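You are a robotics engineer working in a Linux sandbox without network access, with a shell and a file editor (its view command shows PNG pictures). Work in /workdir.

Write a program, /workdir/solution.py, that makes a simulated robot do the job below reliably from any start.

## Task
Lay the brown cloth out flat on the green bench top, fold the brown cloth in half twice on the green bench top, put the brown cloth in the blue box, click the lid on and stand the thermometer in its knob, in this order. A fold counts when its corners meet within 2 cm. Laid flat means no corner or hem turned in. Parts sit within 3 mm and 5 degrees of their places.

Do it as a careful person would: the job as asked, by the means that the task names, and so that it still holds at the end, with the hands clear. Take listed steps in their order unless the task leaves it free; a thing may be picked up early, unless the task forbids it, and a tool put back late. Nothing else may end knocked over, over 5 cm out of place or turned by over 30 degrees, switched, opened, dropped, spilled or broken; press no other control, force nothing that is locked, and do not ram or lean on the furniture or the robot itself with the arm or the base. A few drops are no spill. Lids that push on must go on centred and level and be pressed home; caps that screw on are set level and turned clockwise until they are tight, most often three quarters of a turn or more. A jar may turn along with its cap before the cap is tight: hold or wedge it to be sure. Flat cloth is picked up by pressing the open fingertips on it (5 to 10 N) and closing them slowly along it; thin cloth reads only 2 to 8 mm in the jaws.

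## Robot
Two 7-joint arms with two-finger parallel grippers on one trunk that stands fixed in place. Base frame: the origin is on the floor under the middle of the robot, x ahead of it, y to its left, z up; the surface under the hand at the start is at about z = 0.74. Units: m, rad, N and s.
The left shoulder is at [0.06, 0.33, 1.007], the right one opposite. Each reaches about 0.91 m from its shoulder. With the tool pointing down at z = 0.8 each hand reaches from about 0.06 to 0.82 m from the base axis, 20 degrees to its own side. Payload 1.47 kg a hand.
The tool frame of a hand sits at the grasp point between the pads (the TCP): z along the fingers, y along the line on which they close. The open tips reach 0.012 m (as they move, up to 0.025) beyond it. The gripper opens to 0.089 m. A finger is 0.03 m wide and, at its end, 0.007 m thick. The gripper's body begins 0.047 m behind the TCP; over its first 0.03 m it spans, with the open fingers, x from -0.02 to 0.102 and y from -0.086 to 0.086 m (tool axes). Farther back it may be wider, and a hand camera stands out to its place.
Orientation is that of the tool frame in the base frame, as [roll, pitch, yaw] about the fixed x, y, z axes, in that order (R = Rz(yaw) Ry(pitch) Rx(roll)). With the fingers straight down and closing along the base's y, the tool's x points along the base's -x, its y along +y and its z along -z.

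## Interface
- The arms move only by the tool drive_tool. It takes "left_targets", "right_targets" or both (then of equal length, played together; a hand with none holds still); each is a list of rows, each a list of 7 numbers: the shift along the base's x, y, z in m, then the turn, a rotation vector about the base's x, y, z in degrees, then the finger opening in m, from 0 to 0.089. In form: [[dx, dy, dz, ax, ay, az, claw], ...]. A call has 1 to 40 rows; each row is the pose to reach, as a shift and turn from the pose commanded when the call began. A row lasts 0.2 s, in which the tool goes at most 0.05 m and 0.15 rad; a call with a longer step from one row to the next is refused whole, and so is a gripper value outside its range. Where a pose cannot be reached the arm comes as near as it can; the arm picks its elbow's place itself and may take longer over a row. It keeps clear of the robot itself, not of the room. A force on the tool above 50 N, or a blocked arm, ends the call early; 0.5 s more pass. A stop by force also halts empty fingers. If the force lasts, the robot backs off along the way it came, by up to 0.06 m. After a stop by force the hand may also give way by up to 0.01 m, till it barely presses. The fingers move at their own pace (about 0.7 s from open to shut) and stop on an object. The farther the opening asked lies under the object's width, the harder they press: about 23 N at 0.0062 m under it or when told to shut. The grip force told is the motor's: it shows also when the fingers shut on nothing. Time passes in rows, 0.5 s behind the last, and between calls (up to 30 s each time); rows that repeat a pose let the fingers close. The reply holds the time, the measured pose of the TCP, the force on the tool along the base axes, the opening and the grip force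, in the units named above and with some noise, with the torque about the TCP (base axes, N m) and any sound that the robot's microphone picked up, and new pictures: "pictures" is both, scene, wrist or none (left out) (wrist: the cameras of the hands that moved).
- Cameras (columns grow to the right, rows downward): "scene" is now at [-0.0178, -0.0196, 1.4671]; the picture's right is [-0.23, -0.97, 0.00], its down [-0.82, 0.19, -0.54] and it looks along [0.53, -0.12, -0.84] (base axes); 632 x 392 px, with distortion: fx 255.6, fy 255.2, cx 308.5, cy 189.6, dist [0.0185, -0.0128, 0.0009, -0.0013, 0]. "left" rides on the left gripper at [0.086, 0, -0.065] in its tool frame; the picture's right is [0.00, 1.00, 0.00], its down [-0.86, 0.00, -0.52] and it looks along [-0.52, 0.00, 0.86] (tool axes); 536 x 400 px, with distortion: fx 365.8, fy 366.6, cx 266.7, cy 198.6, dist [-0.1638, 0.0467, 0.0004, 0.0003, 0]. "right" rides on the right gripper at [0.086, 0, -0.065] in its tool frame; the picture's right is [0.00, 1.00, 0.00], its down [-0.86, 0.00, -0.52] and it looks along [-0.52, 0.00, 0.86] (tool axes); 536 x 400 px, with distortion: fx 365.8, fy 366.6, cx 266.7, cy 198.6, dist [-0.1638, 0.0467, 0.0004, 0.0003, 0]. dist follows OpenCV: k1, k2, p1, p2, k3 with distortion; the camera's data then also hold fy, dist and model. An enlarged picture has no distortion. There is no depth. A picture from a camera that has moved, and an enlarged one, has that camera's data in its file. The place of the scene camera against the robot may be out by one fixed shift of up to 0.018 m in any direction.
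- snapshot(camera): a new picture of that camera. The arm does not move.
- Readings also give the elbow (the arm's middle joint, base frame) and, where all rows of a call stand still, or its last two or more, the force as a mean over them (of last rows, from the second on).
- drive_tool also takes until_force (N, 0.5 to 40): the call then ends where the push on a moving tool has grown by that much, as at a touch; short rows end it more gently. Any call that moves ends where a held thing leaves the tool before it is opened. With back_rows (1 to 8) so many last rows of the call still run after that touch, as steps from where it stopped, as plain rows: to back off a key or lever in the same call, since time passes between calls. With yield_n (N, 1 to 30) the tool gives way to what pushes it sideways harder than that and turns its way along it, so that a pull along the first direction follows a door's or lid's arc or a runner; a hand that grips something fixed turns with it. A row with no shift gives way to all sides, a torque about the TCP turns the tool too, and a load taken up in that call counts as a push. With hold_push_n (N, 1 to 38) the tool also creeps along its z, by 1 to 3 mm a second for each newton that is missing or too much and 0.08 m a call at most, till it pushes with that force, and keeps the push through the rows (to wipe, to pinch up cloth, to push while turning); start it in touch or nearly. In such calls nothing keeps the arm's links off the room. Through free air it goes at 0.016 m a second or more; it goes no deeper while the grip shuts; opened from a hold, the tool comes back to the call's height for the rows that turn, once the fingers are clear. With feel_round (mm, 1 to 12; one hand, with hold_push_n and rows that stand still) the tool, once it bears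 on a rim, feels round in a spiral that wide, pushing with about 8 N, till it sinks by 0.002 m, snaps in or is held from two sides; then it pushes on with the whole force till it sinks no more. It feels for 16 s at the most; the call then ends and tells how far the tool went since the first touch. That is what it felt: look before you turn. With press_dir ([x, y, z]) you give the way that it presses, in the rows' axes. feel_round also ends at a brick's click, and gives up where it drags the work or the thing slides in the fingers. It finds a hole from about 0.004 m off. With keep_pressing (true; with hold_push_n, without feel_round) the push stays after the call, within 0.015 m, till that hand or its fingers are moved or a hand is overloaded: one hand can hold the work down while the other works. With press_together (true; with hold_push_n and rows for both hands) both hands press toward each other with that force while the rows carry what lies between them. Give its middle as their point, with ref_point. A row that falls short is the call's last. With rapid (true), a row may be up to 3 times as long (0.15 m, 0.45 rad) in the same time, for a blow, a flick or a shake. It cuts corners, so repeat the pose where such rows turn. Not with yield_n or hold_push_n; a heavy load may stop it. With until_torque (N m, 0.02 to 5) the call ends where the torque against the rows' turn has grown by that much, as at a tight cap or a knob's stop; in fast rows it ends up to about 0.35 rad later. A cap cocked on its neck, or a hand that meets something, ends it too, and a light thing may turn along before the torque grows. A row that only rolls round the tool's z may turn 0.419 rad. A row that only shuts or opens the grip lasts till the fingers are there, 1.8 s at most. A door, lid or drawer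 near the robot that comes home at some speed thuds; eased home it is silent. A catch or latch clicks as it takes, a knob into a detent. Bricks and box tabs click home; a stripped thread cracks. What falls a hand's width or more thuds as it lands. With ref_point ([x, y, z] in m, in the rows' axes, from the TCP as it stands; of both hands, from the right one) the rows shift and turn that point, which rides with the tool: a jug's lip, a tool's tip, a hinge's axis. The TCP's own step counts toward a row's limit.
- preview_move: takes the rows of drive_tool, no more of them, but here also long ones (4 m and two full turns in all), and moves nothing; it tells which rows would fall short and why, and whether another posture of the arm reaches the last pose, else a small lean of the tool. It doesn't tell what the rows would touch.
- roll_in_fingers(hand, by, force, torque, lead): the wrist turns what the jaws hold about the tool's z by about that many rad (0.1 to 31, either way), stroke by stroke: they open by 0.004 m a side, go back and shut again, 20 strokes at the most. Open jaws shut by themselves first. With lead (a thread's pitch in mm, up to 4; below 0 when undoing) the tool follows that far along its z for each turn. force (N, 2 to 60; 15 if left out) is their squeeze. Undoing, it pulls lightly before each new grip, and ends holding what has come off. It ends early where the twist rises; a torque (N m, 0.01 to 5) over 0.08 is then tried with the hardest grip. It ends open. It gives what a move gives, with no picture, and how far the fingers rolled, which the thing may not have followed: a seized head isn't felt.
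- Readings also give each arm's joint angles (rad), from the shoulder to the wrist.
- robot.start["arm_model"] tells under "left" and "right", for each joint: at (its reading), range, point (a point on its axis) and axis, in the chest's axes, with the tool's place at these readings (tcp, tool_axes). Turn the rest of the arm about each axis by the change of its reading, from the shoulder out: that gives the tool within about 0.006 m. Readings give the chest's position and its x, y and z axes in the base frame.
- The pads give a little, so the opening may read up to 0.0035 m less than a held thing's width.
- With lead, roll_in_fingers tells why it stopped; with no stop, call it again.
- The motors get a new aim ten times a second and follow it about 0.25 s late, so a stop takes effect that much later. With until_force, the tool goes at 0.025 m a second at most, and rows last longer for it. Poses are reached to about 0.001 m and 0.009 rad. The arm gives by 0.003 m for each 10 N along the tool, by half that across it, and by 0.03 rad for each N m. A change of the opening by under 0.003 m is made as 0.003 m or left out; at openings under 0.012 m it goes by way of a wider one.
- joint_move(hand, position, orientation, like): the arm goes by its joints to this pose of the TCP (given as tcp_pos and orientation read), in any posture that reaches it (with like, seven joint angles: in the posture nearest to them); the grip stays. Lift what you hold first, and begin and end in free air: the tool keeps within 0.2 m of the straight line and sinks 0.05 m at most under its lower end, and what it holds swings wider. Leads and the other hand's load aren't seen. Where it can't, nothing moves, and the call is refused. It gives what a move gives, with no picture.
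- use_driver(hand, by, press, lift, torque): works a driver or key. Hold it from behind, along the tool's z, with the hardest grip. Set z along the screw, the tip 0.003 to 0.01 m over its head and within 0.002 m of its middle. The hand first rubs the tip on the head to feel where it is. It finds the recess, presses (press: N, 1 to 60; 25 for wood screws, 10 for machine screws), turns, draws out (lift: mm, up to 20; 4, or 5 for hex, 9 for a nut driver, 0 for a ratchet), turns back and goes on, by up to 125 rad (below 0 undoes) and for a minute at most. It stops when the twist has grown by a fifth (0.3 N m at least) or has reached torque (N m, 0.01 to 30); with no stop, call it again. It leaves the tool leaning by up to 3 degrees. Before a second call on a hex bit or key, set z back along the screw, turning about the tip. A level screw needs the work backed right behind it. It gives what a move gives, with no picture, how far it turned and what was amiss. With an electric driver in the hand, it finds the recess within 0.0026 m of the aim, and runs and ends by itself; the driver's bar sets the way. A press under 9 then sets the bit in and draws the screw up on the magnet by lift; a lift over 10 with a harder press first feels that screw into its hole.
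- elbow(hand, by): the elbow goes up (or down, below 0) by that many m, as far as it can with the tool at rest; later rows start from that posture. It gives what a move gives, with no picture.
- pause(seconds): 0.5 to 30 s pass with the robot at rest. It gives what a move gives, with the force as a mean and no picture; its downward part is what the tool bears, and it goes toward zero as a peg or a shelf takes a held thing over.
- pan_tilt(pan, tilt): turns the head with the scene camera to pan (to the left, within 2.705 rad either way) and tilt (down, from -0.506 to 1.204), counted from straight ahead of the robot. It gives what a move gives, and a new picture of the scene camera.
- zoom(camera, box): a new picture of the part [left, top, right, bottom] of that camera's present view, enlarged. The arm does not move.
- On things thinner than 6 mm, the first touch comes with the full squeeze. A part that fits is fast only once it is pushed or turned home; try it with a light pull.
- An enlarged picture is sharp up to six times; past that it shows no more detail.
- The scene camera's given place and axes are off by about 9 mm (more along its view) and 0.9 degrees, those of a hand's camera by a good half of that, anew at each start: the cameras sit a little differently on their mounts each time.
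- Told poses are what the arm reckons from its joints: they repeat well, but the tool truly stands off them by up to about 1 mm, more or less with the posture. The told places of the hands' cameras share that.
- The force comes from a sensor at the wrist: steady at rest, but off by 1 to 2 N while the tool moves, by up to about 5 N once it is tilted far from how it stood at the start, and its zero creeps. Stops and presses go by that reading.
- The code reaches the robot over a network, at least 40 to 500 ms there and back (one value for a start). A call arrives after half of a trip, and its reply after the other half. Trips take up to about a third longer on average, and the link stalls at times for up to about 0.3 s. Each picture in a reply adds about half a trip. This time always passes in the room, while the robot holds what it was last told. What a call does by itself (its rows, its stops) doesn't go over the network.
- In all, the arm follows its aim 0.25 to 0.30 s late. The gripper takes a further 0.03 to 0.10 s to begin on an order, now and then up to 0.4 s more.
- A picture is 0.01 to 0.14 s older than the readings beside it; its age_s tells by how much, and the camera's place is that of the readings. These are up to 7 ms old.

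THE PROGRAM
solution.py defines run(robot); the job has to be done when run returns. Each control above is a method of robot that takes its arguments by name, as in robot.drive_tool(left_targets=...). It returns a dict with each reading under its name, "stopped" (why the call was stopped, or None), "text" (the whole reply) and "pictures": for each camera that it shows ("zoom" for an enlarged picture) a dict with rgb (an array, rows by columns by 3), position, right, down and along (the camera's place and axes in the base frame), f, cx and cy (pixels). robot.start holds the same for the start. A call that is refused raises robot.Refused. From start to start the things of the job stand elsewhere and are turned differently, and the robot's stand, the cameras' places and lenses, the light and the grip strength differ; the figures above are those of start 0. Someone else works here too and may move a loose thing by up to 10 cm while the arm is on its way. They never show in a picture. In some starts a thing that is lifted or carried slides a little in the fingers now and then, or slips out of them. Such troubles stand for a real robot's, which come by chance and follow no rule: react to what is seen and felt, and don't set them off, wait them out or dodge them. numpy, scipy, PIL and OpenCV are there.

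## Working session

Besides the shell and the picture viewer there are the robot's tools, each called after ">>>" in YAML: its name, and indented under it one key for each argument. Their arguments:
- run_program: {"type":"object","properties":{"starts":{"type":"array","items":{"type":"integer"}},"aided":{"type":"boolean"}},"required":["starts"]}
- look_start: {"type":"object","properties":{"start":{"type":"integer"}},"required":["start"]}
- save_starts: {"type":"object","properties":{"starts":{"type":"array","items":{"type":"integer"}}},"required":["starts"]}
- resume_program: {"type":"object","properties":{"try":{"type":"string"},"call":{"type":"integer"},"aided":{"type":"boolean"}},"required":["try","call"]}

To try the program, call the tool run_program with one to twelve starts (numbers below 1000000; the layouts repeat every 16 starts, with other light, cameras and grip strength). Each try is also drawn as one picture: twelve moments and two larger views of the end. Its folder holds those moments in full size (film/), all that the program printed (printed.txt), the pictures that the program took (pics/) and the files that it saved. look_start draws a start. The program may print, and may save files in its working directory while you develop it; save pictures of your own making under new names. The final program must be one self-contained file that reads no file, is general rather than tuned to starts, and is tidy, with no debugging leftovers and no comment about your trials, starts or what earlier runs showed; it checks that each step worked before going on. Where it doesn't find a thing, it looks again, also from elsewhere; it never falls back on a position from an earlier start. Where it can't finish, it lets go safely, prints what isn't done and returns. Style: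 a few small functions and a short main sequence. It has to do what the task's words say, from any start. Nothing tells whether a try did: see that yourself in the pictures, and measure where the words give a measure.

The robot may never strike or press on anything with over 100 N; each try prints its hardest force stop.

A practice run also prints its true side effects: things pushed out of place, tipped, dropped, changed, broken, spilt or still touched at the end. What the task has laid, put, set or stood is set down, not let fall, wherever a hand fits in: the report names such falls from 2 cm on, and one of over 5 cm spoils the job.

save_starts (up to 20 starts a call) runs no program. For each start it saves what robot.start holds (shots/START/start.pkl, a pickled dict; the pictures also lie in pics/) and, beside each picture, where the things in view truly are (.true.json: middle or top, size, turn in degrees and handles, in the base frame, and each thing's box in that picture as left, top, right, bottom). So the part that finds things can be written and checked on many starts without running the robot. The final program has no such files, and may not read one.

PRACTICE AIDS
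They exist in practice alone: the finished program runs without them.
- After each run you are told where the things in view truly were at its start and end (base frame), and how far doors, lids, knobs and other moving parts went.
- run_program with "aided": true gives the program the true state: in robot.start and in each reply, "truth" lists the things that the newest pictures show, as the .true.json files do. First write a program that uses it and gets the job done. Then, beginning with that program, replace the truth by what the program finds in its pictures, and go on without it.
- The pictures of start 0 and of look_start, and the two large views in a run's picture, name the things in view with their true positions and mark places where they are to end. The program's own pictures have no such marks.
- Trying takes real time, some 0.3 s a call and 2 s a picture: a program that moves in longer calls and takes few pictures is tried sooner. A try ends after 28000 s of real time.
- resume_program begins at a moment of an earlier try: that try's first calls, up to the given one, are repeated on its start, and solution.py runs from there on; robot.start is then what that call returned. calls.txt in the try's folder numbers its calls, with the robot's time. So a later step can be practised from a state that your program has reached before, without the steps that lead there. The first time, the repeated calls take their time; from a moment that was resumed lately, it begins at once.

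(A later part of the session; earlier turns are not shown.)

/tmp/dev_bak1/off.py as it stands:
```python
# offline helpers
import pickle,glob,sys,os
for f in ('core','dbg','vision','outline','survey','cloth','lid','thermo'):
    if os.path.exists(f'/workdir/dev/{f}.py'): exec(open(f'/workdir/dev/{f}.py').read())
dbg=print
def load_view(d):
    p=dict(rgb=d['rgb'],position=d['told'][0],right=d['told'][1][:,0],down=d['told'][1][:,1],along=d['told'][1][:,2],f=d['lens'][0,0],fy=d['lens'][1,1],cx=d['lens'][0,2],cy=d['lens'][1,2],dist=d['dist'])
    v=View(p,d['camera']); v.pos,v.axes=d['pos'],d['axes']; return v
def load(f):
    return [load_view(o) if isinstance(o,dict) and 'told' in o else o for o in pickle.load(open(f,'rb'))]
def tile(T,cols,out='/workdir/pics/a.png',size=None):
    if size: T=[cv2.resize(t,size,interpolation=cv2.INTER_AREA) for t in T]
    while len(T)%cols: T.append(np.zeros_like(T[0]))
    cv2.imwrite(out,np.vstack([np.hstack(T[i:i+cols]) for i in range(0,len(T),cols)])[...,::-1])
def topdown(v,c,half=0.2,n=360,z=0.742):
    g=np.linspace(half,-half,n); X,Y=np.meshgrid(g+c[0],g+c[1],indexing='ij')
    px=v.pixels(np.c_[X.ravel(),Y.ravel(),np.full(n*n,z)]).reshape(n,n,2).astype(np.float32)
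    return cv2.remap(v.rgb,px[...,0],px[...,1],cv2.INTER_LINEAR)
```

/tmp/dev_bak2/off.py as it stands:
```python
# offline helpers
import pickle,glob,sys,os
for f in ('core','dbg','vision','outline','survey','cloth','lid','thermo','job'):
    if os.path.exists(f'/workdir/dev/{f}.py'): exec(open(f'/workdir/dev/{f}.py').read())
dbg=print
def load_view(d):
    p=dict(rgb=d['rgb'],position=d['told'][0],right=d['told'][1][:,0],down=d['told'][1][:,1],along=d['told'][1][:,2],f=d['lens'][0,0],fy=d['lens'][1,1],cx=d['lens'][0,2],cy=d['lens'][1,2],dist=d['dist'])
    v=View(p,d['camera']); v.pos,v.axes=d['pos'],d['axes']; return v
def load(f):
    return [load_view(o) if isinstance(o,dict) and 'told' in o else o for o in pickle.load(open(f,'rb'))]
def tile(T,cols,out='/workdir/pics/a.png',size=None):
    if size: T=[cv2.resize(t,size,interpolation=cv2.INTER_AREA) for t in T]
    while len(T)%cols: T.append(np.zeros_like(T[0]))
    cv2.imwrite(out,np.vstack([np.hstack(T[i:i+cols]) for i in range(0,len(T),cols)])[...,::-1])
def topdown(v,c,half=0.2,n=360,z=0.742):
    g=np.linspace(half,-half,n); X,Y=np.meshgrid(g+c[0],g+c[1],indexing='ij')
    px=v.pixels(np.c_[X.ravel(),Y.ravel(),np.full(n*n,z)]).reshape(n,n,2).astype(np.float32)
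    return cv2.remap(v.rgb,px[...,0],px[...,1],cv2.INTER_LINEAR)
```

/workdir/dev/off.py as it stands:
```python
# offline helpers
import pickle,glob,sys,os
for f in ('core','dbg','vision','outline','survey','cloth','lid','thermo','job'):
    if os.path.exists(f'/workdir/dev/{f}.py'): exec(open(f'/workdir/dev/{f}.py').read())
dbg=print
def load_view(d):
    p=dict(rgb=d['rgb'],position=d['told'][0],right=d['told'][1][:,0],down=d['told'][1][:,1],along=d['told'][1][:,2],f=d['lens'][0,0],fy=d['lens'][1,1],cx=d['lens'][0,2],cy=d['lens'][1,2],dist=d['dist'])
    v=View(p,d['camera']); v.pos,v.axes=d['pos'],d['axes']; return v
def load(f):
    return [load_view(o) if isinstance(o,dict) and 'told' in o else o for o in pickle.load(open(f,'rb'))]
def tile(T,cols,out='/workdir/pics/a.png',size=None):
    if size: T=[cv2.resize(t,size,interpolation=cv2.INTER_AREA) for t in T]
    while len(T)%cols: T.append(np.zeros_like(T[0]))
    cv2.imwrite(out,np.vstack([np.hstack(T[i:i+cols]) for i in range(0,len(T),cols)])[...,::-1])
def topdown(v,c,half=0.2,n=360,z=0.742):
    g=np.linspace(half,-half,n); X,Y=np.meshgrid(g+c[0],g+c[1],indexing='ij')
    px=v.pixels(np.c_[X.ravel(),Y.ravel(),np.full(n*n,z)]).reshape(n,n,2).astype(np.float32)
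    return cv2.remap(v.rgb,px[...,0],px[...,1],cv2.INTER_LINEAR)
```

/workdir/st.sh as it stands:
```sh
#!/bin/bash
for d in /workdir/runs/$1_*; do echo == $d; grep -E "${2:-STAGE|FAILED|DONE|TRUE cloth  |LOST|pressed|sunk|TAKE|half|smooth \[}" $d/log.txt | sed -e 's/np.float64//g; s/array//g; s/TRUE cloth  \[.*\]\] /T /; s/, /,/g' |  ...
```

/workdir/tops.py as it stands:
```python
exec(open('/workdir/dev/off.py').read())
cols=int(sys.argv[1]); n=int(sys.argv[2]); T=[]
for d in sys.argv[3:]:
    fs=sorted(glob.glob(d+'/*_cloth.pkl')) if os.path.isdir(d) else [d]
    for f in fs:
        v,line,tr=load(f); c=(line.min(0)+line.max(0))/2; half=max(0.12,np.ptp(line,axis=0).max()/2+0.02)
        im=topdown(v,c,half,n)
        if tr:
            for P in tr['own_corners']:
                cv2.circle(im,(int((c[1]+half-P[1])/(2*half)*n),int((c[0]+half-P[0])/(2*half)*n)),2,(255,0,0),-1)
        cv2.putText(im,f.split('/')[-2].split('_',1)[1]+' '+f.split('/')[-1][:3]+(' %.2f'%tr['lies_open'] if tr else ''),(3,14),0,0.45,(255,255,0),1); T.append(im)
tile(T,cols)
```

```bash
cd /workdir; ./st.sh 025 'STAGE|FAILED|DONE|TRUE cloth  |LOST|pressed|sunk|TAKE|SEEN' 130;  python3 tops.py 7 280 runs/025_*
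```

```text
== /workdir/runs/025_start0
DONE survey real 30
DONE make_room real 69
   T 0.33 0.8 d [96,225,180,137,202,227]
   SEEN sides [0.2107 0.1489 0.228  0.1829] blunt 0.0164 dent 0.0193 bulge 0.0228 area 0.356
STAGE -1 real 70
   TAKE {'left': (([ 0.3544,-0.0262]),0.036,30),'right': (([ 0.3317,-0.1273]),0.04,-4)} [-1.  0.]
   T 0.79 0.759 d [288,283,215,253,436,271]
   SEEN sides [0.314  0.2931 0.3177 0.2647] blunt 0.0353 dent 0.0403 bulge 0.0079 area 0.817
STAGE -1 real 270
   TAKE {'left': (([ 0.3367,-0.1587]),0.036,-72),'right': (([ 0.5941,-0.1908]),0.036,-85)} [-1.  0.]
   T 0.89 0.763 d [265,290,288,268,458,314]
   SEEN sides [0.2559 0.3284 0.3289 0.3295] blunt 0.0402 dent 0.0284 bulge 0.0123 area 0.922
STAGE -1 real 400
   TAKE {'left': (([ 0.6385,-0.0053]),0.036,130),'right': (([0.372 ,0.0659]),0.036,95)} [-1.  0.]
   T 0.82 0.766 d [231,294,313,212,403,330]
   SEEN sides [0.3318 0.2792 0.2664 0.336 ] blunt 0.0246 dent 0.0209 bulge 0.0089 area 0.854
STAGE -1 real 593
   TAKE {'left': (([0.3673,0.0839]),0.04,27),'right': (([ 0.371 ,-0.1925]),0.036,-8)} [-1.  0.]
   T 0.78 0.764 d [289,296,286,238,448,324]
   SEEN sides [0.3495 0.2912 0.1638 0.3706] blunt 0.0260 dent 0.0116 bulge 0.0621 area 0.809
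STAGE -1 real 719
   TAKE {'left': (([0.3747,0.0841]),0.04,7),'right': (([ 0.3715,-0.1926]),0.036,-3)} [-1.  0.]
FAILED a move was cut short: stopped in row 4 (left hand): the held thing left the tool; the commanded pose is now the measured on
   T 0.85 0.764 d [306,305,281,240,451,338]
   SEEN sides [0.3408 0.3301 0.1923 0.3496] blunt 0.0167 dent 0.0111 bulge 0.0519 area 0.879
STAGE -1 real 921
   TAKE {'right': (([ 0.6462,-0.1125]),0.04,-7),'left': (([0.5763,0.1335]),0.036,-9)} [1. 0.]
   T 0.97 0.753 d [307,304,302,301,461,396]
   SEEN sides [0.3241 0.3264 0.3224 0.3218] blunt 0.0244 dent 0.0173 bulge 0.0067 area 1.013
STAGE -1 real 1049
   TAKE {'left': (([0.3676,0.0591]),0.04,42),'right': (([ 0.3605,-0.2031]),0.036,-2)} [-1.  0.]
   T 0.87 0.768 d [304,309,288,260,439,378]
   SEEN sides [0.3323 0.2829 0.2855 0.3215] blunt 0.0142 dent 0.0099 bulge 0.0375 area 0.916
STAGE -1 real 1204
   TAKE {'left': (([0.3798,0.0703]),0.036,5),'right': (([ 0.3804,-0.191 ]),0.036,-6)} [-1.  0.]
   T 0.87 0.765 d [308,307,276,273,450,367]
   SEEN sides [0.3208 0.3258 0.2742 0.3216] blunt 0.0221 dent 0.0326 bulge 0.0074 area 0.896
STAGE -1 real 1351
   TAKE {'left': (([0.3492,0.0736]),0.04,36),'right': (([ 0.3642,-0.1893]),0.036,-4)} [-1.  0.]
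FAILED the cloth does not come out neat
== /workdir/runs/025_start11
DONE survey real 35
DONE make_room real 117
   T 0.31 0.799 d [62,198,179,125,174,187]
   SEEN sides [0.1988 0.1474 0.2271 0.2069] blunt 0.0260 dent 0.0418 bulge 0.0163 area 0.348
STAGE -1 real 119
   TAKE {'left': (([0.5081,0.0816]),0.036,43),'right': (([ 0.5073,-0.065 ]),0.036,-21)} [-1.  0.]
   T 0.82 0.765 d [270,233,268,297,409,341]
   SEEN sides [0.3158 0.2708 0.3013 0.3165] blunt 0.0286 dent 0.0265 bulge 0.0078 area 0.858
STAGE -1 real 343
   TAKE {'left': (([0.6657,0.1412]),0.036,93),'right': (([0.4078,0.1917]),0.04,64)} [-1.  0.]
   T 0.97 0.758 d [318,314,313,276,455,407]
   SEEN sides [0.3217 0.3247 0.3299 0.3219] blunt 0.0247 dent 0.0225 bulge 0.0066 area 1.016
STAGE -1 real 454
   TAKE {'right': (([ 0.6864,-0.1043]),0.036,-1),'left': (([0.6824,0.1658]),0.036,16)} [1. 0.]
   T 0.99 0.749 d [314,320,326,322,456,450]
   SEEN sides [0.3327 0.3227 0.321  0.3265] blunt 0.0064 dent 0.0061 bulge 0.0043 area 1.032
STAGE 0 real 568
   T 0.51 0.752 d [10,324,6,323,327,320]
   SEEN sides [0.1622 0.3331 0.1596 0.3296] blunt 0.0041 dent 0.0029 bulge 0.0072 area 0.521
STAGE 1 real 685
   T 0.33 0.777 d [99,13,172,135,105,166]
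   SEEN sides [0.2117 0.1986 0.1771 0.2005] blunt 0.0451 dent 0.0414 bulge 0.0259 area 0.342
STAGE -1 real 831
   TAKE {'left': (([ 0.5064,-0.0183]),0.036,-88),'right': (([ 0.6085,-0.031 ]),0.04,-90)} [-1.  0.]
FAILED the fingers do not catch the cloth
   T 0.33 0.773 d [159,37,177,151,141,159]
   SEEN sides [0.2112 0.1554 0.2536 0.1728] blunt 0.0468 dent 0.0294 bulge 0.0197 area 0.341
STAGE -1 real 1062
   TAKE {'left': (([0.4304,0.0479]),0.04,27),'right': (([ 0.5149,-0.0575]),0.036,-71)} [-1.  0.]
FAILED the fingers do not catch the cloth
   T 0.32 0.774 d [148,31,173,153,146,147]
   SEEN sides [0.1695 0.2126 0.1591 0.2435] blunt 0.0439 dent 0.0332 bulge 0.0222 area 0.325
STAGE -1 real 1237
   TAKE {'right': (([ 0.6551,-0.0374]),0.04,14),'left': (([0.5787,0.0555]),0.04,-35)} [1. 0.]
FAILED the fingers do not catch the cloth
   T 0.33 0.775 d [145,34,178,187,124,156]
   SEEN sides [0.2006 0.2123 0.2474 0.1492] blunt 0.0441 dent 0.0425 bulge 0.0222 area 0.339
STAGE -1 real 1392
   TAKE {'right': (([ 0.6614,-0.0249]),0.04,-46),'left': (([0.5639,0.0153]),0.04,-117)} [1. 0.]
FAILED the right hand fell short of its aim
FAILED the cloth does not come out neat
== /workdir/runs/025_start5
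DONE survey real 36
DONE make_room real 112
   T 0.3 0.789 d [76,213,180,133,186,208]
   SEEN sides [0.2121 0.1504 0.2189 0.1931] blunt 0.0389 dent 0.0403 bulge 0.0163 area 0.317
STAGE -1 real 113
   TAKE {'left': (([0.3893,0.0468]),0.036,58),'right': (([ 0.3464,-0.079 ]),0.04,-29)} [-1.  0.]
   T 0.84 0.769 d [303,260,257,320,397,406]
   SEEN sides [0.2874 0.3009 0.3183 0.2886] blunt 0.0054 dent 0.0084 bulge 0.0075 area 0.870
STAGE -1 real 342
   TAKE {'left': (([0.6525,0.1578]),0.036,90),'right': (([0.3842,0.1605]),0.036,92)} [-1.  0.]
   T 0.93 0.766 d [272,290,291,319,431,396]
   SEEN sides [0.3266 0.2908 0.3259 0.3348] blunt 0.0266 dent 0.0184 bulge 0.0239 area 0.980
STAGE -1 real 448
   TAKE {'left': (([0.4082,0.1616]),0.036,11),'right': (([ 0.4045,-0.1013]),0.036,-12)} [-1.  0.]
   T 0.97 0.756 d [318,321,320,313,451,448]
   SEEN sides [0.3257 0.3248 0.3228 0.3231] blunt 0.0066 dent 0.0045 bulge 0.0040 area 1.024
STAGE 0 real 551
   T 0.51 0.754 d [8,322,12,322,328,315]
   SEEN sides [0.1607 0.3281 0.1591 0.333 ] blunt 0.0041 dent 0.0029 bulge 0.0068 area 0.518
STAGE 1 real 693
   T 0.26 0.764 d [9,9,15,12,9,19]
   SEEN sides [0.1683 0.1737 0.1572 0.1611] blunt 0.0097 dent 0.0090 bulge 0.0067 area 0.265
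STAGE 2 real 838
   T 0.25 0.85 d [25,36,26,6,21,21]
DONE pack_cloth real 965
   pressed 0.0008000000000000229 ([0.47,-0.325,0.854],90.0,0) ([0.47,-0.325,0.791],-90.0,0) ['heard: snap']
DONE close_box real 1064
FAILED a move was cut short: stopped in row 7 (left hand): the force on the tool changed by as much as was asked; the commanded po
FAILED a move was cut short: stopped in row 6 (left hand): the force on the tool changed by as much as was asked; the commanded po
FAILED a move was cut short: stopped in row 6 (left hand): the force on the tool changed by as much as was asked; the commanded po
FAILED a move was cut short: stopped in row 6 (left hand): the force on the tool changed by as much as was asked; the commanded po
== /workdir/runs/025_start8
DONE survey real 41
DONE make_room real 75
   T 0.31 0.8 d [78,218,174,131,185,208]
   SEEN sides [0.2217 0.1545 0.2092 0.1852] blunt 0.0316 dent 0.0363 bulge 0.0185 area 0.334
STAGE -1 real 77
   TAKE {'left': (([0.3573,0.1241]),0.036,64),'right': (([0.2924,0.0088]),0.04,-25)} [-1.  0.]
FAILED the fingers do not catch the cloth
   T 0.41 0.795 d [76,269,235,197,238,273]
   SEEN sides [0.2508 0.1517 0.2257 0.2415] blunt 0.0314 dent 0.0256 bulge 0.0129 area 0.438
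STAGE -1 real 308
   TAKE {'left': (([0.2651,0.0592]),0.036,-47),'right': (([ 0.4519,-0.0167]),0.04,-91)} [-1.  0.]
   T 0.85 0.765 d [240,299,321,246,370,405]
   SEEN sides [0.2597 0.3089 0.334  0.3171] blunt 0.0301 dent 0.0239 bulge 0.0092 area 0.888
STAGE -1 real 458
   TAKE {'left': (([0.6434,0.1813]),0.036,91),'right': (([0.3756,0.1953]),0.036,91)} [-1.  0.]
   T 0.92 0.764 d [286,280,321,322,454,397]
   SEEN sides [0.3274 0.2866 0.3293 0.329 ] blunt 0.0110 dent 0.0072 bulge 0.0055 area 0.978
STAGE -1 real 599
   TAKE {'left': (([0.3718,0.2186]),0.036,6),'right': (([ 0.3712,-0.0468]),0.036,-10)} [-1.  0.]
   T 0.93 0.764 d [288,279,319,325,454,398]
   SEEN sides [0.3215 0.2866 0.3325 0.3287] blunt 0.0067 dent 0.0048 bulge 0.0053 area 0.976
STAGE -1 real 717
   TAKE {'left': (([0.3662,0.2184]),0.036,5),'right': (([ 0.3677,-0.046 ]),0.036,5)} [-1.  0.]
   T 0.93 0.764 d [288,278,320,324,454,398]
   SEEN sides [0.3264 0.2873 0.3304 0.3287] blunt 0.0099 dent 0.0059 bulge 0.0047 area 0.980
STAGE -1 real 837
   TAKE {'left': (([0.3699,0.2205]),0.036,1),'right': (([ 0.3715,-0.045 ]),0.036,-3)} [-1.  0.]
   T 0.92 0.764 d [289,277,318,325,453,397]
   SEEN sides [0.3256 0.2875 0.3302 0.3271] blunt 0.0087 dent 0.0057 bulge 0.0045 area 0.977
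STAGE -1 real 956
   TAKE {'left': (([0.6423,0.2167]),0.036,89),'right': (([0.3684,0.2162]),0.036,90)} [-1.  0.]
   T 0.98 0.758 d [319,308,316,324,449,446]
   SEEN sides [0.3249 0.322  0.3294 0.3259] blunt 0.0054 dent 0.0053 bulge 0.0074 area 1.032
STAGE 0 real 1077
   T 0.51 0.76 d [15,309,16,323,321,311]
   SEEN sides [0.1592 0.3297 0.1609 0.3333] blunt 0.0041 dent 0.0029 bulge 0.0063 area 0.519
STAGE 1 real 1174
FAILED the cloth does not come out neat
```

View /workdir/pics/a.png

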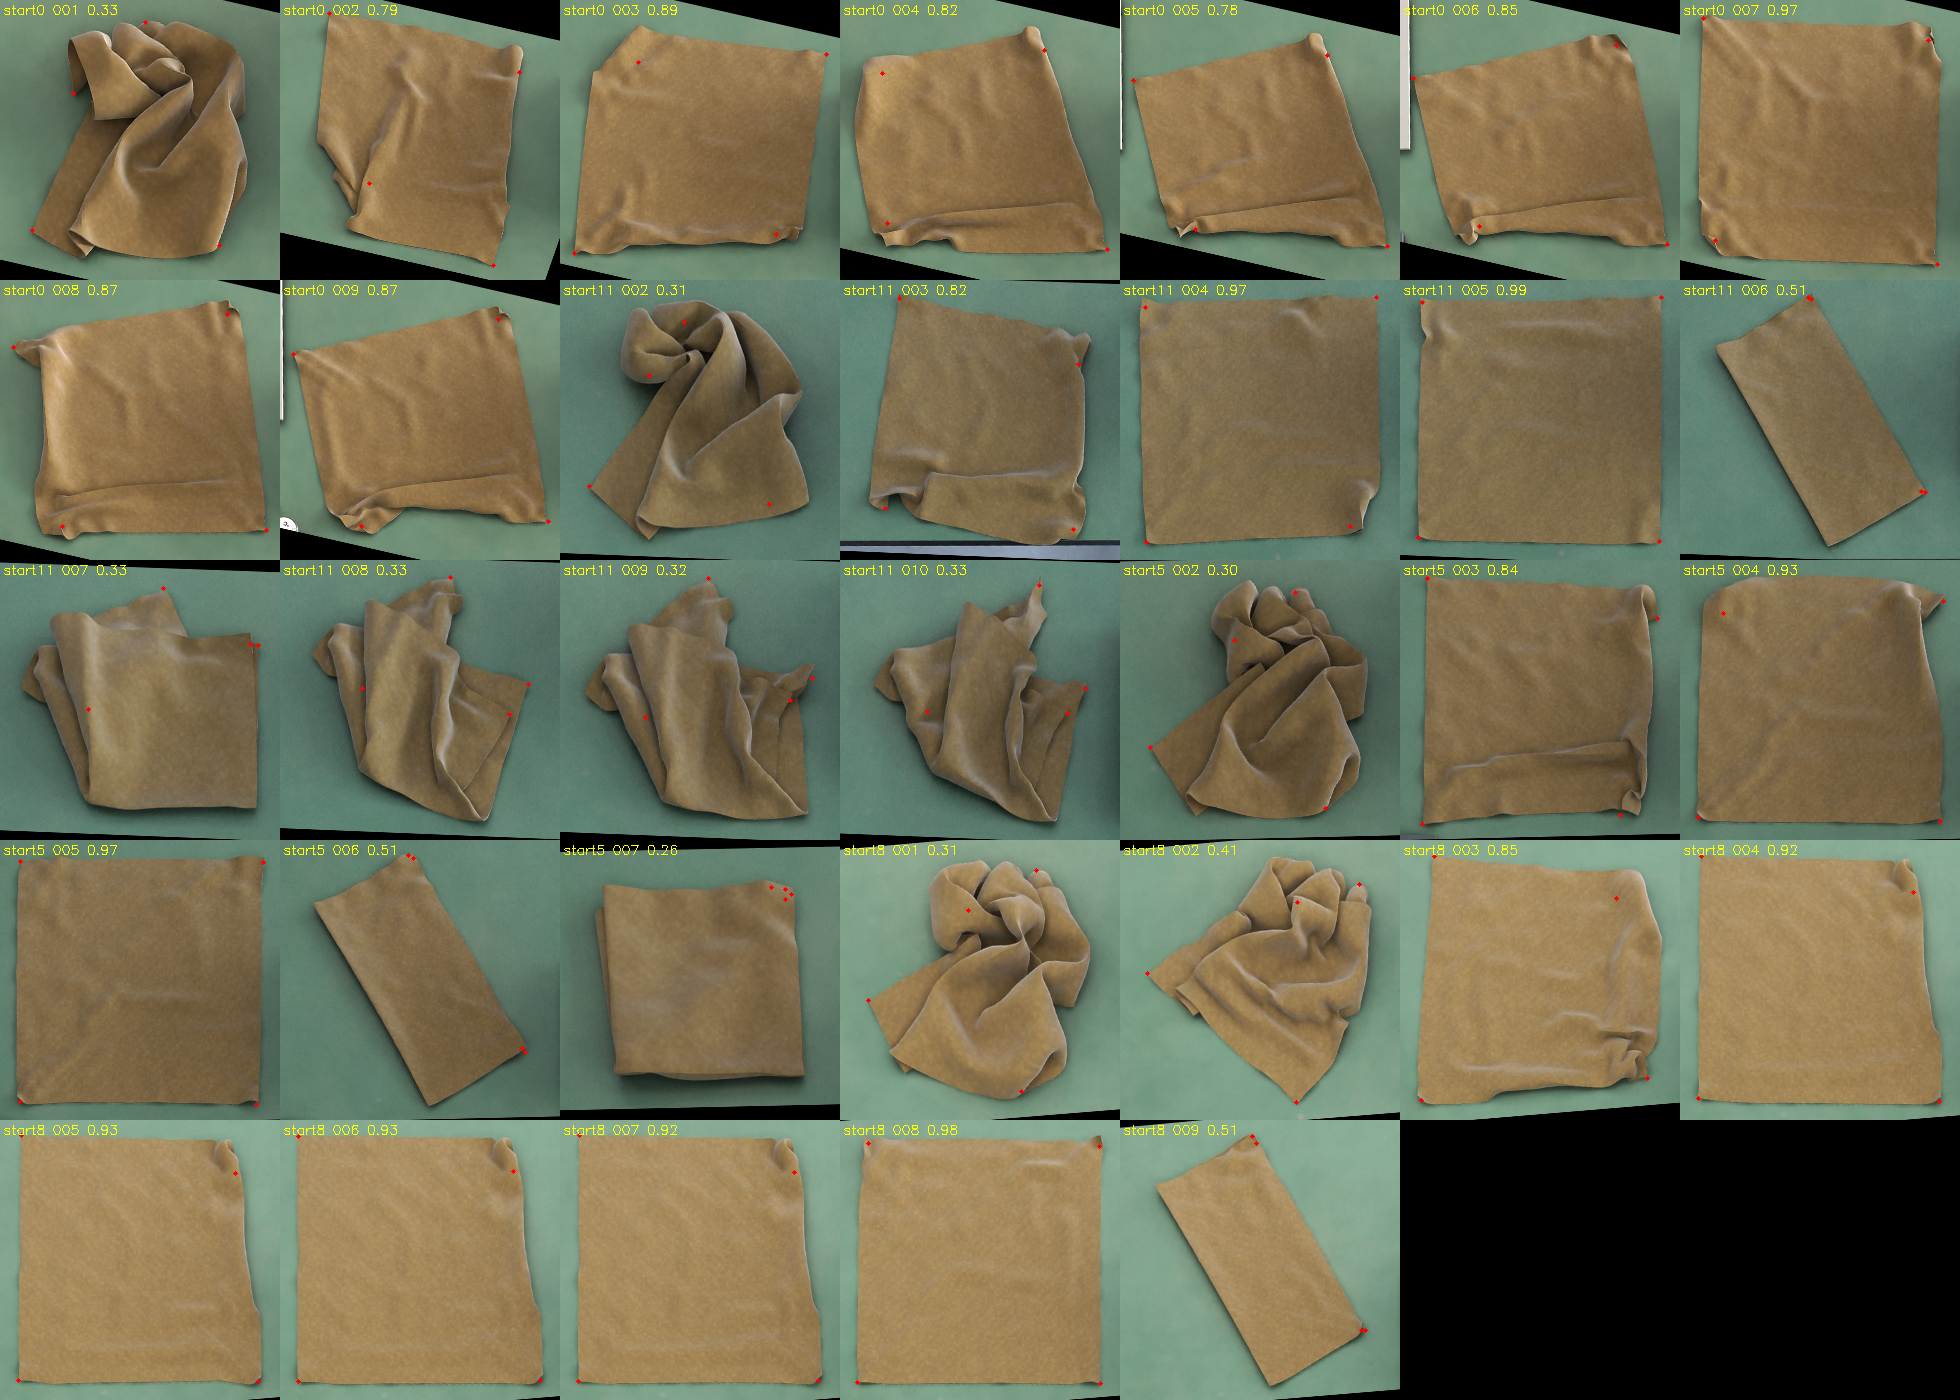

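```bash
cd /workdir && cat mk.sh && wc -l dev/*.py && cat dev/core.py dev/dbg.py
```

```text
#!/bin/bash
# mk.sh main [run-with-state]
cd /workdir; cat dev/core.py dev/dbg.py dev/vision.py dev/outline.py dev/survey.py dev/cloth.py dev/lid.py dev/thermo.py dev/job.py dev/$1.py > solution.py
if [ -n "$2" ]; then python3 - "$2" <<'P'
import sys
st=[l[6:].strip() for l in open(f'/workdir/runs/{sys.argv[1]}/log.txt') if l.startswith('STATE')][-1]
s=open('/workdir/solution.py').read().replace('__S__',st); open('/workdir/solution.py','w').write(s)
P
fi
python3 -c "import solution"; date
   351 dev/cloth.py
   139 dev/cloth_old.py
   190 dev/core.py
    45 dev/dbg.py
    25 dev/e1.py
    12 dev/e10.py
     9 dev/e11.py
    23 dev/e12.py
    30 dev/e2.py
    22 dev/e3.py
    33 dev/e4.py
    23 dev/e5.py
    27 dev/e6.py
    27 dev/e7.py
    20 dev/e8.py
    40 dev/e9.py
   115 dev/job.py
    33 dev/kin.py
    67 dev/lib0.py
   138 dev/lid.py
    11 dev/m1.py
    11 dev/m2.py
    18 dev/off.py
    79 dev/outline.py
   142 dev/survey.py
    29 dev/t_cal.py
    30 dev/t_cal2.py
    13 dev/t_tips.py
   167 dev/thermo.py
   142 dev/vision.py
    17 dev/x1.py
  2028 total
import itertools
import re
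import cv2
import numpy as np
from types import SimpleNamespace
from scipy.ndimage import gaussian_filter1d, maximum_filter1d
from scipy.optimize import least_squares
from scipy.spatial.transform import Rotation as Rot

BENCH = 0.74
SIDE = {"left": 1, "right": -1}          # the sign of y on each hand's own side
SHOULDER = {hand: np.array([0.06, 0.33 * sign]) for hand, sign in SIDE.items()}
OPEN = 0.089
UP = np.array([0, 0, 1.0])
HOME_JOINTS = [0.6, -0.75, -0.6, 2.15, -0.4, 1.6, -1.5]
DOWN = Rot.from_euler("xyz", [np.pi, 0, np.pi])


class Failed(Exception):
    """A step could not be done."""


def unit(v):
    return np.asarray(v, float) / np.linalg.norm(v)


def heading(v):
    return np.degrees(np.arctan2(v[1], v[0]))


def direction(angle):
    return np.array([np.cos(np.radians(angle)), np.sin(np.radians(angle))])


def across(v):
    return np.array([-v[1], v[0]])


def wrapped(angle, period=360):
    return (angle + period / 2) % period - period / 2


def at(xy, z):
    return np.array([xy[0], xy[1], z], float)


# ------------------------------------------------------------------ motion

class Pose:
    """A hand's place, yaw (0: camera toward the robot), lean of the fingers (degrees along x, y) and opening."""

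    def __init__(self, pos, yaw, lean=(0, 0), grip=OPEN):
        self.pos, self.yaw, self.lean, self.grip = np.array(pos, float), yaw, np.array(lean, float), grip

    def but(self, **changes):
        return Pose(**{**vars(self), **changes})

    def moved(self, shift, **changes):
        return self.but(pos=self.pos + shift, **changes)

    def toward(self, other, part):
        return Pose(**{k: v + part * (vars(other)[k] - v) for k, v in vars(self).items()})

    @property
    def rot(self):
        swing = Rot.from_rotvec([self.lean[1], -self.lean[0], 0], degrees=True)
        return swing * Rot.from_euler("z", self.yaw, degrees=True) * DOWN

    def point(self, local):
        """Where a point given in the tool's axes is."""
        return self.pos + self.rot.apply(local)

    def placing(self, local, goal):
        """This pose shifted so that a point given in the tool's axes is at the goal."""
        return self.moved(goal - self.point(local))


def leaning(point, yaw, lean, grip, depth):
    """The pose with this point so far beyond the TCP, the fingers leaning by so much toward the camera's side."""
    return Pose(point, yaw, lean * direction(yaw + 180), grip).placing([0, 0, depth], point)


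def wrist_yaw(hand, yaw):
    """The same yaw, within the range through which this wrist turns freely."""
    middle = 150 * SIDE[hand]
    return wrapped(yaw - middle) + middle


def pose_of(hand, pos, rot, grip=OPEN):
    z = rot.apply([0, 0, 1])
    lean = z[:2] / max(np.linalg.norm(z[:2]), 1e-9) * np.degrees(np.arctan2(np.linalg.norm(z[:2]), -z[2]))
    twist = Pose(pos, 0, lean).rot.inv() * rot
    return Pose(pos, wrist_yaw(hand, -np.degrees(twist.as_rotvec()[2])), lean, grip)


class Rig:
    """Moves the hands through absolute poses, takes pictures and keeps the newest readings."""

    def __init__(self, robot):
        self.robot, self.last, self.sounds = robot, robot.start, []
        self.grip = {hand: OPEN for hand in SIDE}
        self.mounts = {camera: np.zeros(6) for camera in ("left", "right", "scene")}

    def call(self, name, **args):
        self.last = {**self.last, **getattr(self.robot, name)(**args)}
        self.sounds += [line for line in self.last["text"].splitlines() if line.startswith("heard")]
        dbg_call(self, name, args)  #DBG
        return self.last

    def pose(self, hand):
        rot = Rot.from_euler("xyz", self.last[hand + "_orientation"])
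        return pose_of(hand, self.last[hand + "_tcp_pos"], rot, self.grip[hand])

    def force(self, hand):
        return np.array(self.last[hand + "_contact_force"], float)

    def width(self, hand):
        return self.last[hand + "_grip_width"]

    def steps(self, paths, step, turn):
        """Cuts equally long lists of poses, one for each hand, into short steps; the present poses come first."""
        paths = {h: [self.pose(h)] + (p if isinstance(p, list) else [p]) for h, p in paths.items()}
        steps = [{h: p[0] for h, p in paths.items()}]
        for k in range(1, len(next(iter(paths.values())))):
            legs = {h: (p[k - 1], p[k]) for h, p in paths.items()}
            count = int(max(1 + max(np.linalg.norm(b.pos - a.pos) / step,
                                    np.radians(abs(b.yaw - a.yaw) + np.linalg.norm(b.lean - a.lean)) / turn)
                            for a, b in legs.values()))
            steps += [{h: a.toward(b, (i + 1) / count) for h, (a, b) in legs.items()} for i in range(count)]
        return steps

    def targets(self, steps):
        return {h + "_targets": [self.row(origin, s[h]) for s in steps[1:]] for h, origin in steps[0].items()}

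    def move(self, paths, step=0.04, turn=0.14, rest=0, **options):
        """Moves the hands through their poses; gives the reason if it is stopped."""
        steps = self.steps(paths, step, turn)
        steps += steps[-1:] * rest
        for first in range(0, len(steps) - 1, 40):
            part = steps[first:first + 41]
            self.grip.update({h: p.grip for h, p in part[-1].items()})
            if self.call("drive_tool", **self.targets(part), **options)["stopped"]:
                break
        return self.last["stopped"]

    def reaches(self, paths):
        """Whether the arms could follow these paths."""
        text = self.robot.preview_move(**self.targets(self.steps(paths, 0.15, 0.8)))["text"]
        dbg("   PREVIEW", text[:300].replace("\n", " "))  #DBG
        return all(float(short) < 0.004 for short in re.findall(r"short by ([\d.]+) m", text))

    @staticmethod
    def row(origin, pose):
        turn = (pose.rot * origin.rot.inv()).as_rotvec(degrees=True)
        return [float(v) for v in (*(pose.pos - origin.pos), *turn, np.clip(pose.grip, 0, OPEN))]

    def home(self, hand):
        return Pose([0.35, 0.44 * SIDE[hand], 1.1], 90 * SIDE[hand])

    def reset_posture(self, hand):
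        goal = self.home(hand)
        self.call("joint_move", hand=hand, position=goal.pos.tolist(),
                  orientation=goal.rot.as_euler("xyz").tolist(), like=HOME_JOINTS)

    def look(self, camera):
        return View(self.call("snapshot", camera=camera)["pictures"][camera], camera, self.mounts[camera])

    def zoom(self, view, points):
        """An enlarged picture of the part of a present view that shows these points."""
        pixels, size = view.pixels(points), view.rgb.shape[1::-1]
        low, high = np.clip(pixels.min(0), 0, np.subtract(size, 40)), np.clip(pixels.max(0), 40, size)
        picture = self.call("zoom", camera=view.camera, box=[int(v) for v in (*low, *high)])["pictures"]["zoom"]
        return View(picture, view.camera, self.mounts[view.camera])

    def go(self, paths, **options):
        """A move that has to arrive."""
        if self.move(paths, **options):
            raise Failed("a move was cut short: " + self.last["stopped"])
        for hand, path in paths.items():
            if np.linalg.norm(self.pose(hand).pos - (path[-1] if isinstance(path, list) else path).pos) > 0.018:
                raise Failed("the %s hand fell short of its aim" % hand)

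    def park(self, *hands):
        """Raises the hands and takes them out of the scene camera's view, in their home posture."""
        now = {h: self.pose(h) for h in hands or SIDE}
        self.move({h: [p.but(pos=at(p.pos, max(p.pos[2], 0.93))), self.home(h)] for h, p in now.items()}, step=0.048)
        for hand in now:
            if np.abs(np.subtract(self.last[hand + "_joint angles"], HOME_JOINTS)).max() > 0.6:
                self.reset_posture(hand)


# ---- debug
import time as _time, pickle as _pickle
_T0=_time.time(); TRUTH={}; _N=[0]
np.set_printoptions(precision=4,suppress=True,linewidth=200)
def dbg(*a):
    with open('log.txt','a') as f: print(*a,file=f)
def dbg_truth(r):
    for t in r.get('truth',[]) or []:
        if 'centre' in t or t['name'] not in TRUTH: TRUTH[t['name']]=t
def dbg_call(s,name,args):
    r=s.last; dbg_truth(r)
    import sys
    f=sys._getframe(2); names=[]
    while f and len(names)<3 and f.f_code.co_name!='run':
        if f.f_code.co_name not in('move','call'): names.append(f.f_code.co_name)
        f=f.f_back
    o=f"[{s.robot._n}] {'<'.join(names)} {name if name!='drive_tool' else ''} t={r['time_s']:.1f}"
    for h in('left','right'):
        if h+'_targets' in args or args.get('hand')==h:
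            p=s.pose(h)
            o+=f" | {h[0]} {r[h+'_tcp_pos']} y{p.yaw:.0f} l{np.round(p.lean).astype(int).tolist()} F{r[h+'_contact_force']} w{r[h+'_grip_width']}"+(f" q{np.round(r[h+'_joint angles'],1).tolist()}" if 'park' in names or 'reach' in (r['stopped'] or '') else '')
    extra=[l.replace("the force on the tool changed by as much as was asked; the commanded pose now lies on the row's line, as far along as the tool got","FORCE").replace("out of reach, approached as far as the arm can","SHORT").replace("; it has an f, cx and cy of its own","")[:260] for l in r['text'].split('\n') if not l.startswith(('left_','right_','time_s','chest','head pan','left joints','right joints'))]
    dbg(o,*extra)
def dbg_save(name,obj):
    _N[0]+=1
    obj=[dict(rgb=o.rgb,told=o.told,lens=o.lens,dist=o.dist,pos=o.pos,axes=o.axes,camera=o.camera) if type(o).__name__=='View' else o for o in obj]
    with open(f'{_N[0]:03d}_{name}.pkl','wb') as f: _pickle.dump(obj,f)
def dbg_cloth(tag=''):
    c=TRUTH.get('brown cloth')
    if c:
        k=np.array(c['own_corners']); d=[int(1000*np.linalg.norm(k[i]-k[j])) for i,j in ((0,1),(1,2),(2,3),(3,0),(0,2),(1,3))]
        dbg('   TRUE cloth',tag,c['own_corners'] if not tag else '',c['lies_open'],c['top_z'],'d',d)

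def dbg_state(rig,world):
    dbg('STATE',repr({'world':{k:np.asarray(v).tolist() for k,v in vars(world).items()},'mounts':{k:v.tolist() for k,v in rig.mounts.items()}}))
def dbg_resume(robot,S):
    rig=Rig(robot); dbg_truth(robot.start); rig.mounts={k:np.array(v) for k,v in S['mounts'].items()}
    for h in SIDE:
        rig.grip[h]=0.0 if robot.start[h+'_gripper_force']>5 else min(OPEN,robot.start[h+'_grip_width'])
    return rig,SimpleNamespace(**{k:np.array(v) for k,v in S['world'].items()})

def dbg_true(name):
    t=TRUTH.get({'box':'blue box','lid':'white lid','stand':'thermometer stand'}.get(name,name))
    return (t.get('centre'),t.get('yaw'),t.get('tilt')) if t else ''
```

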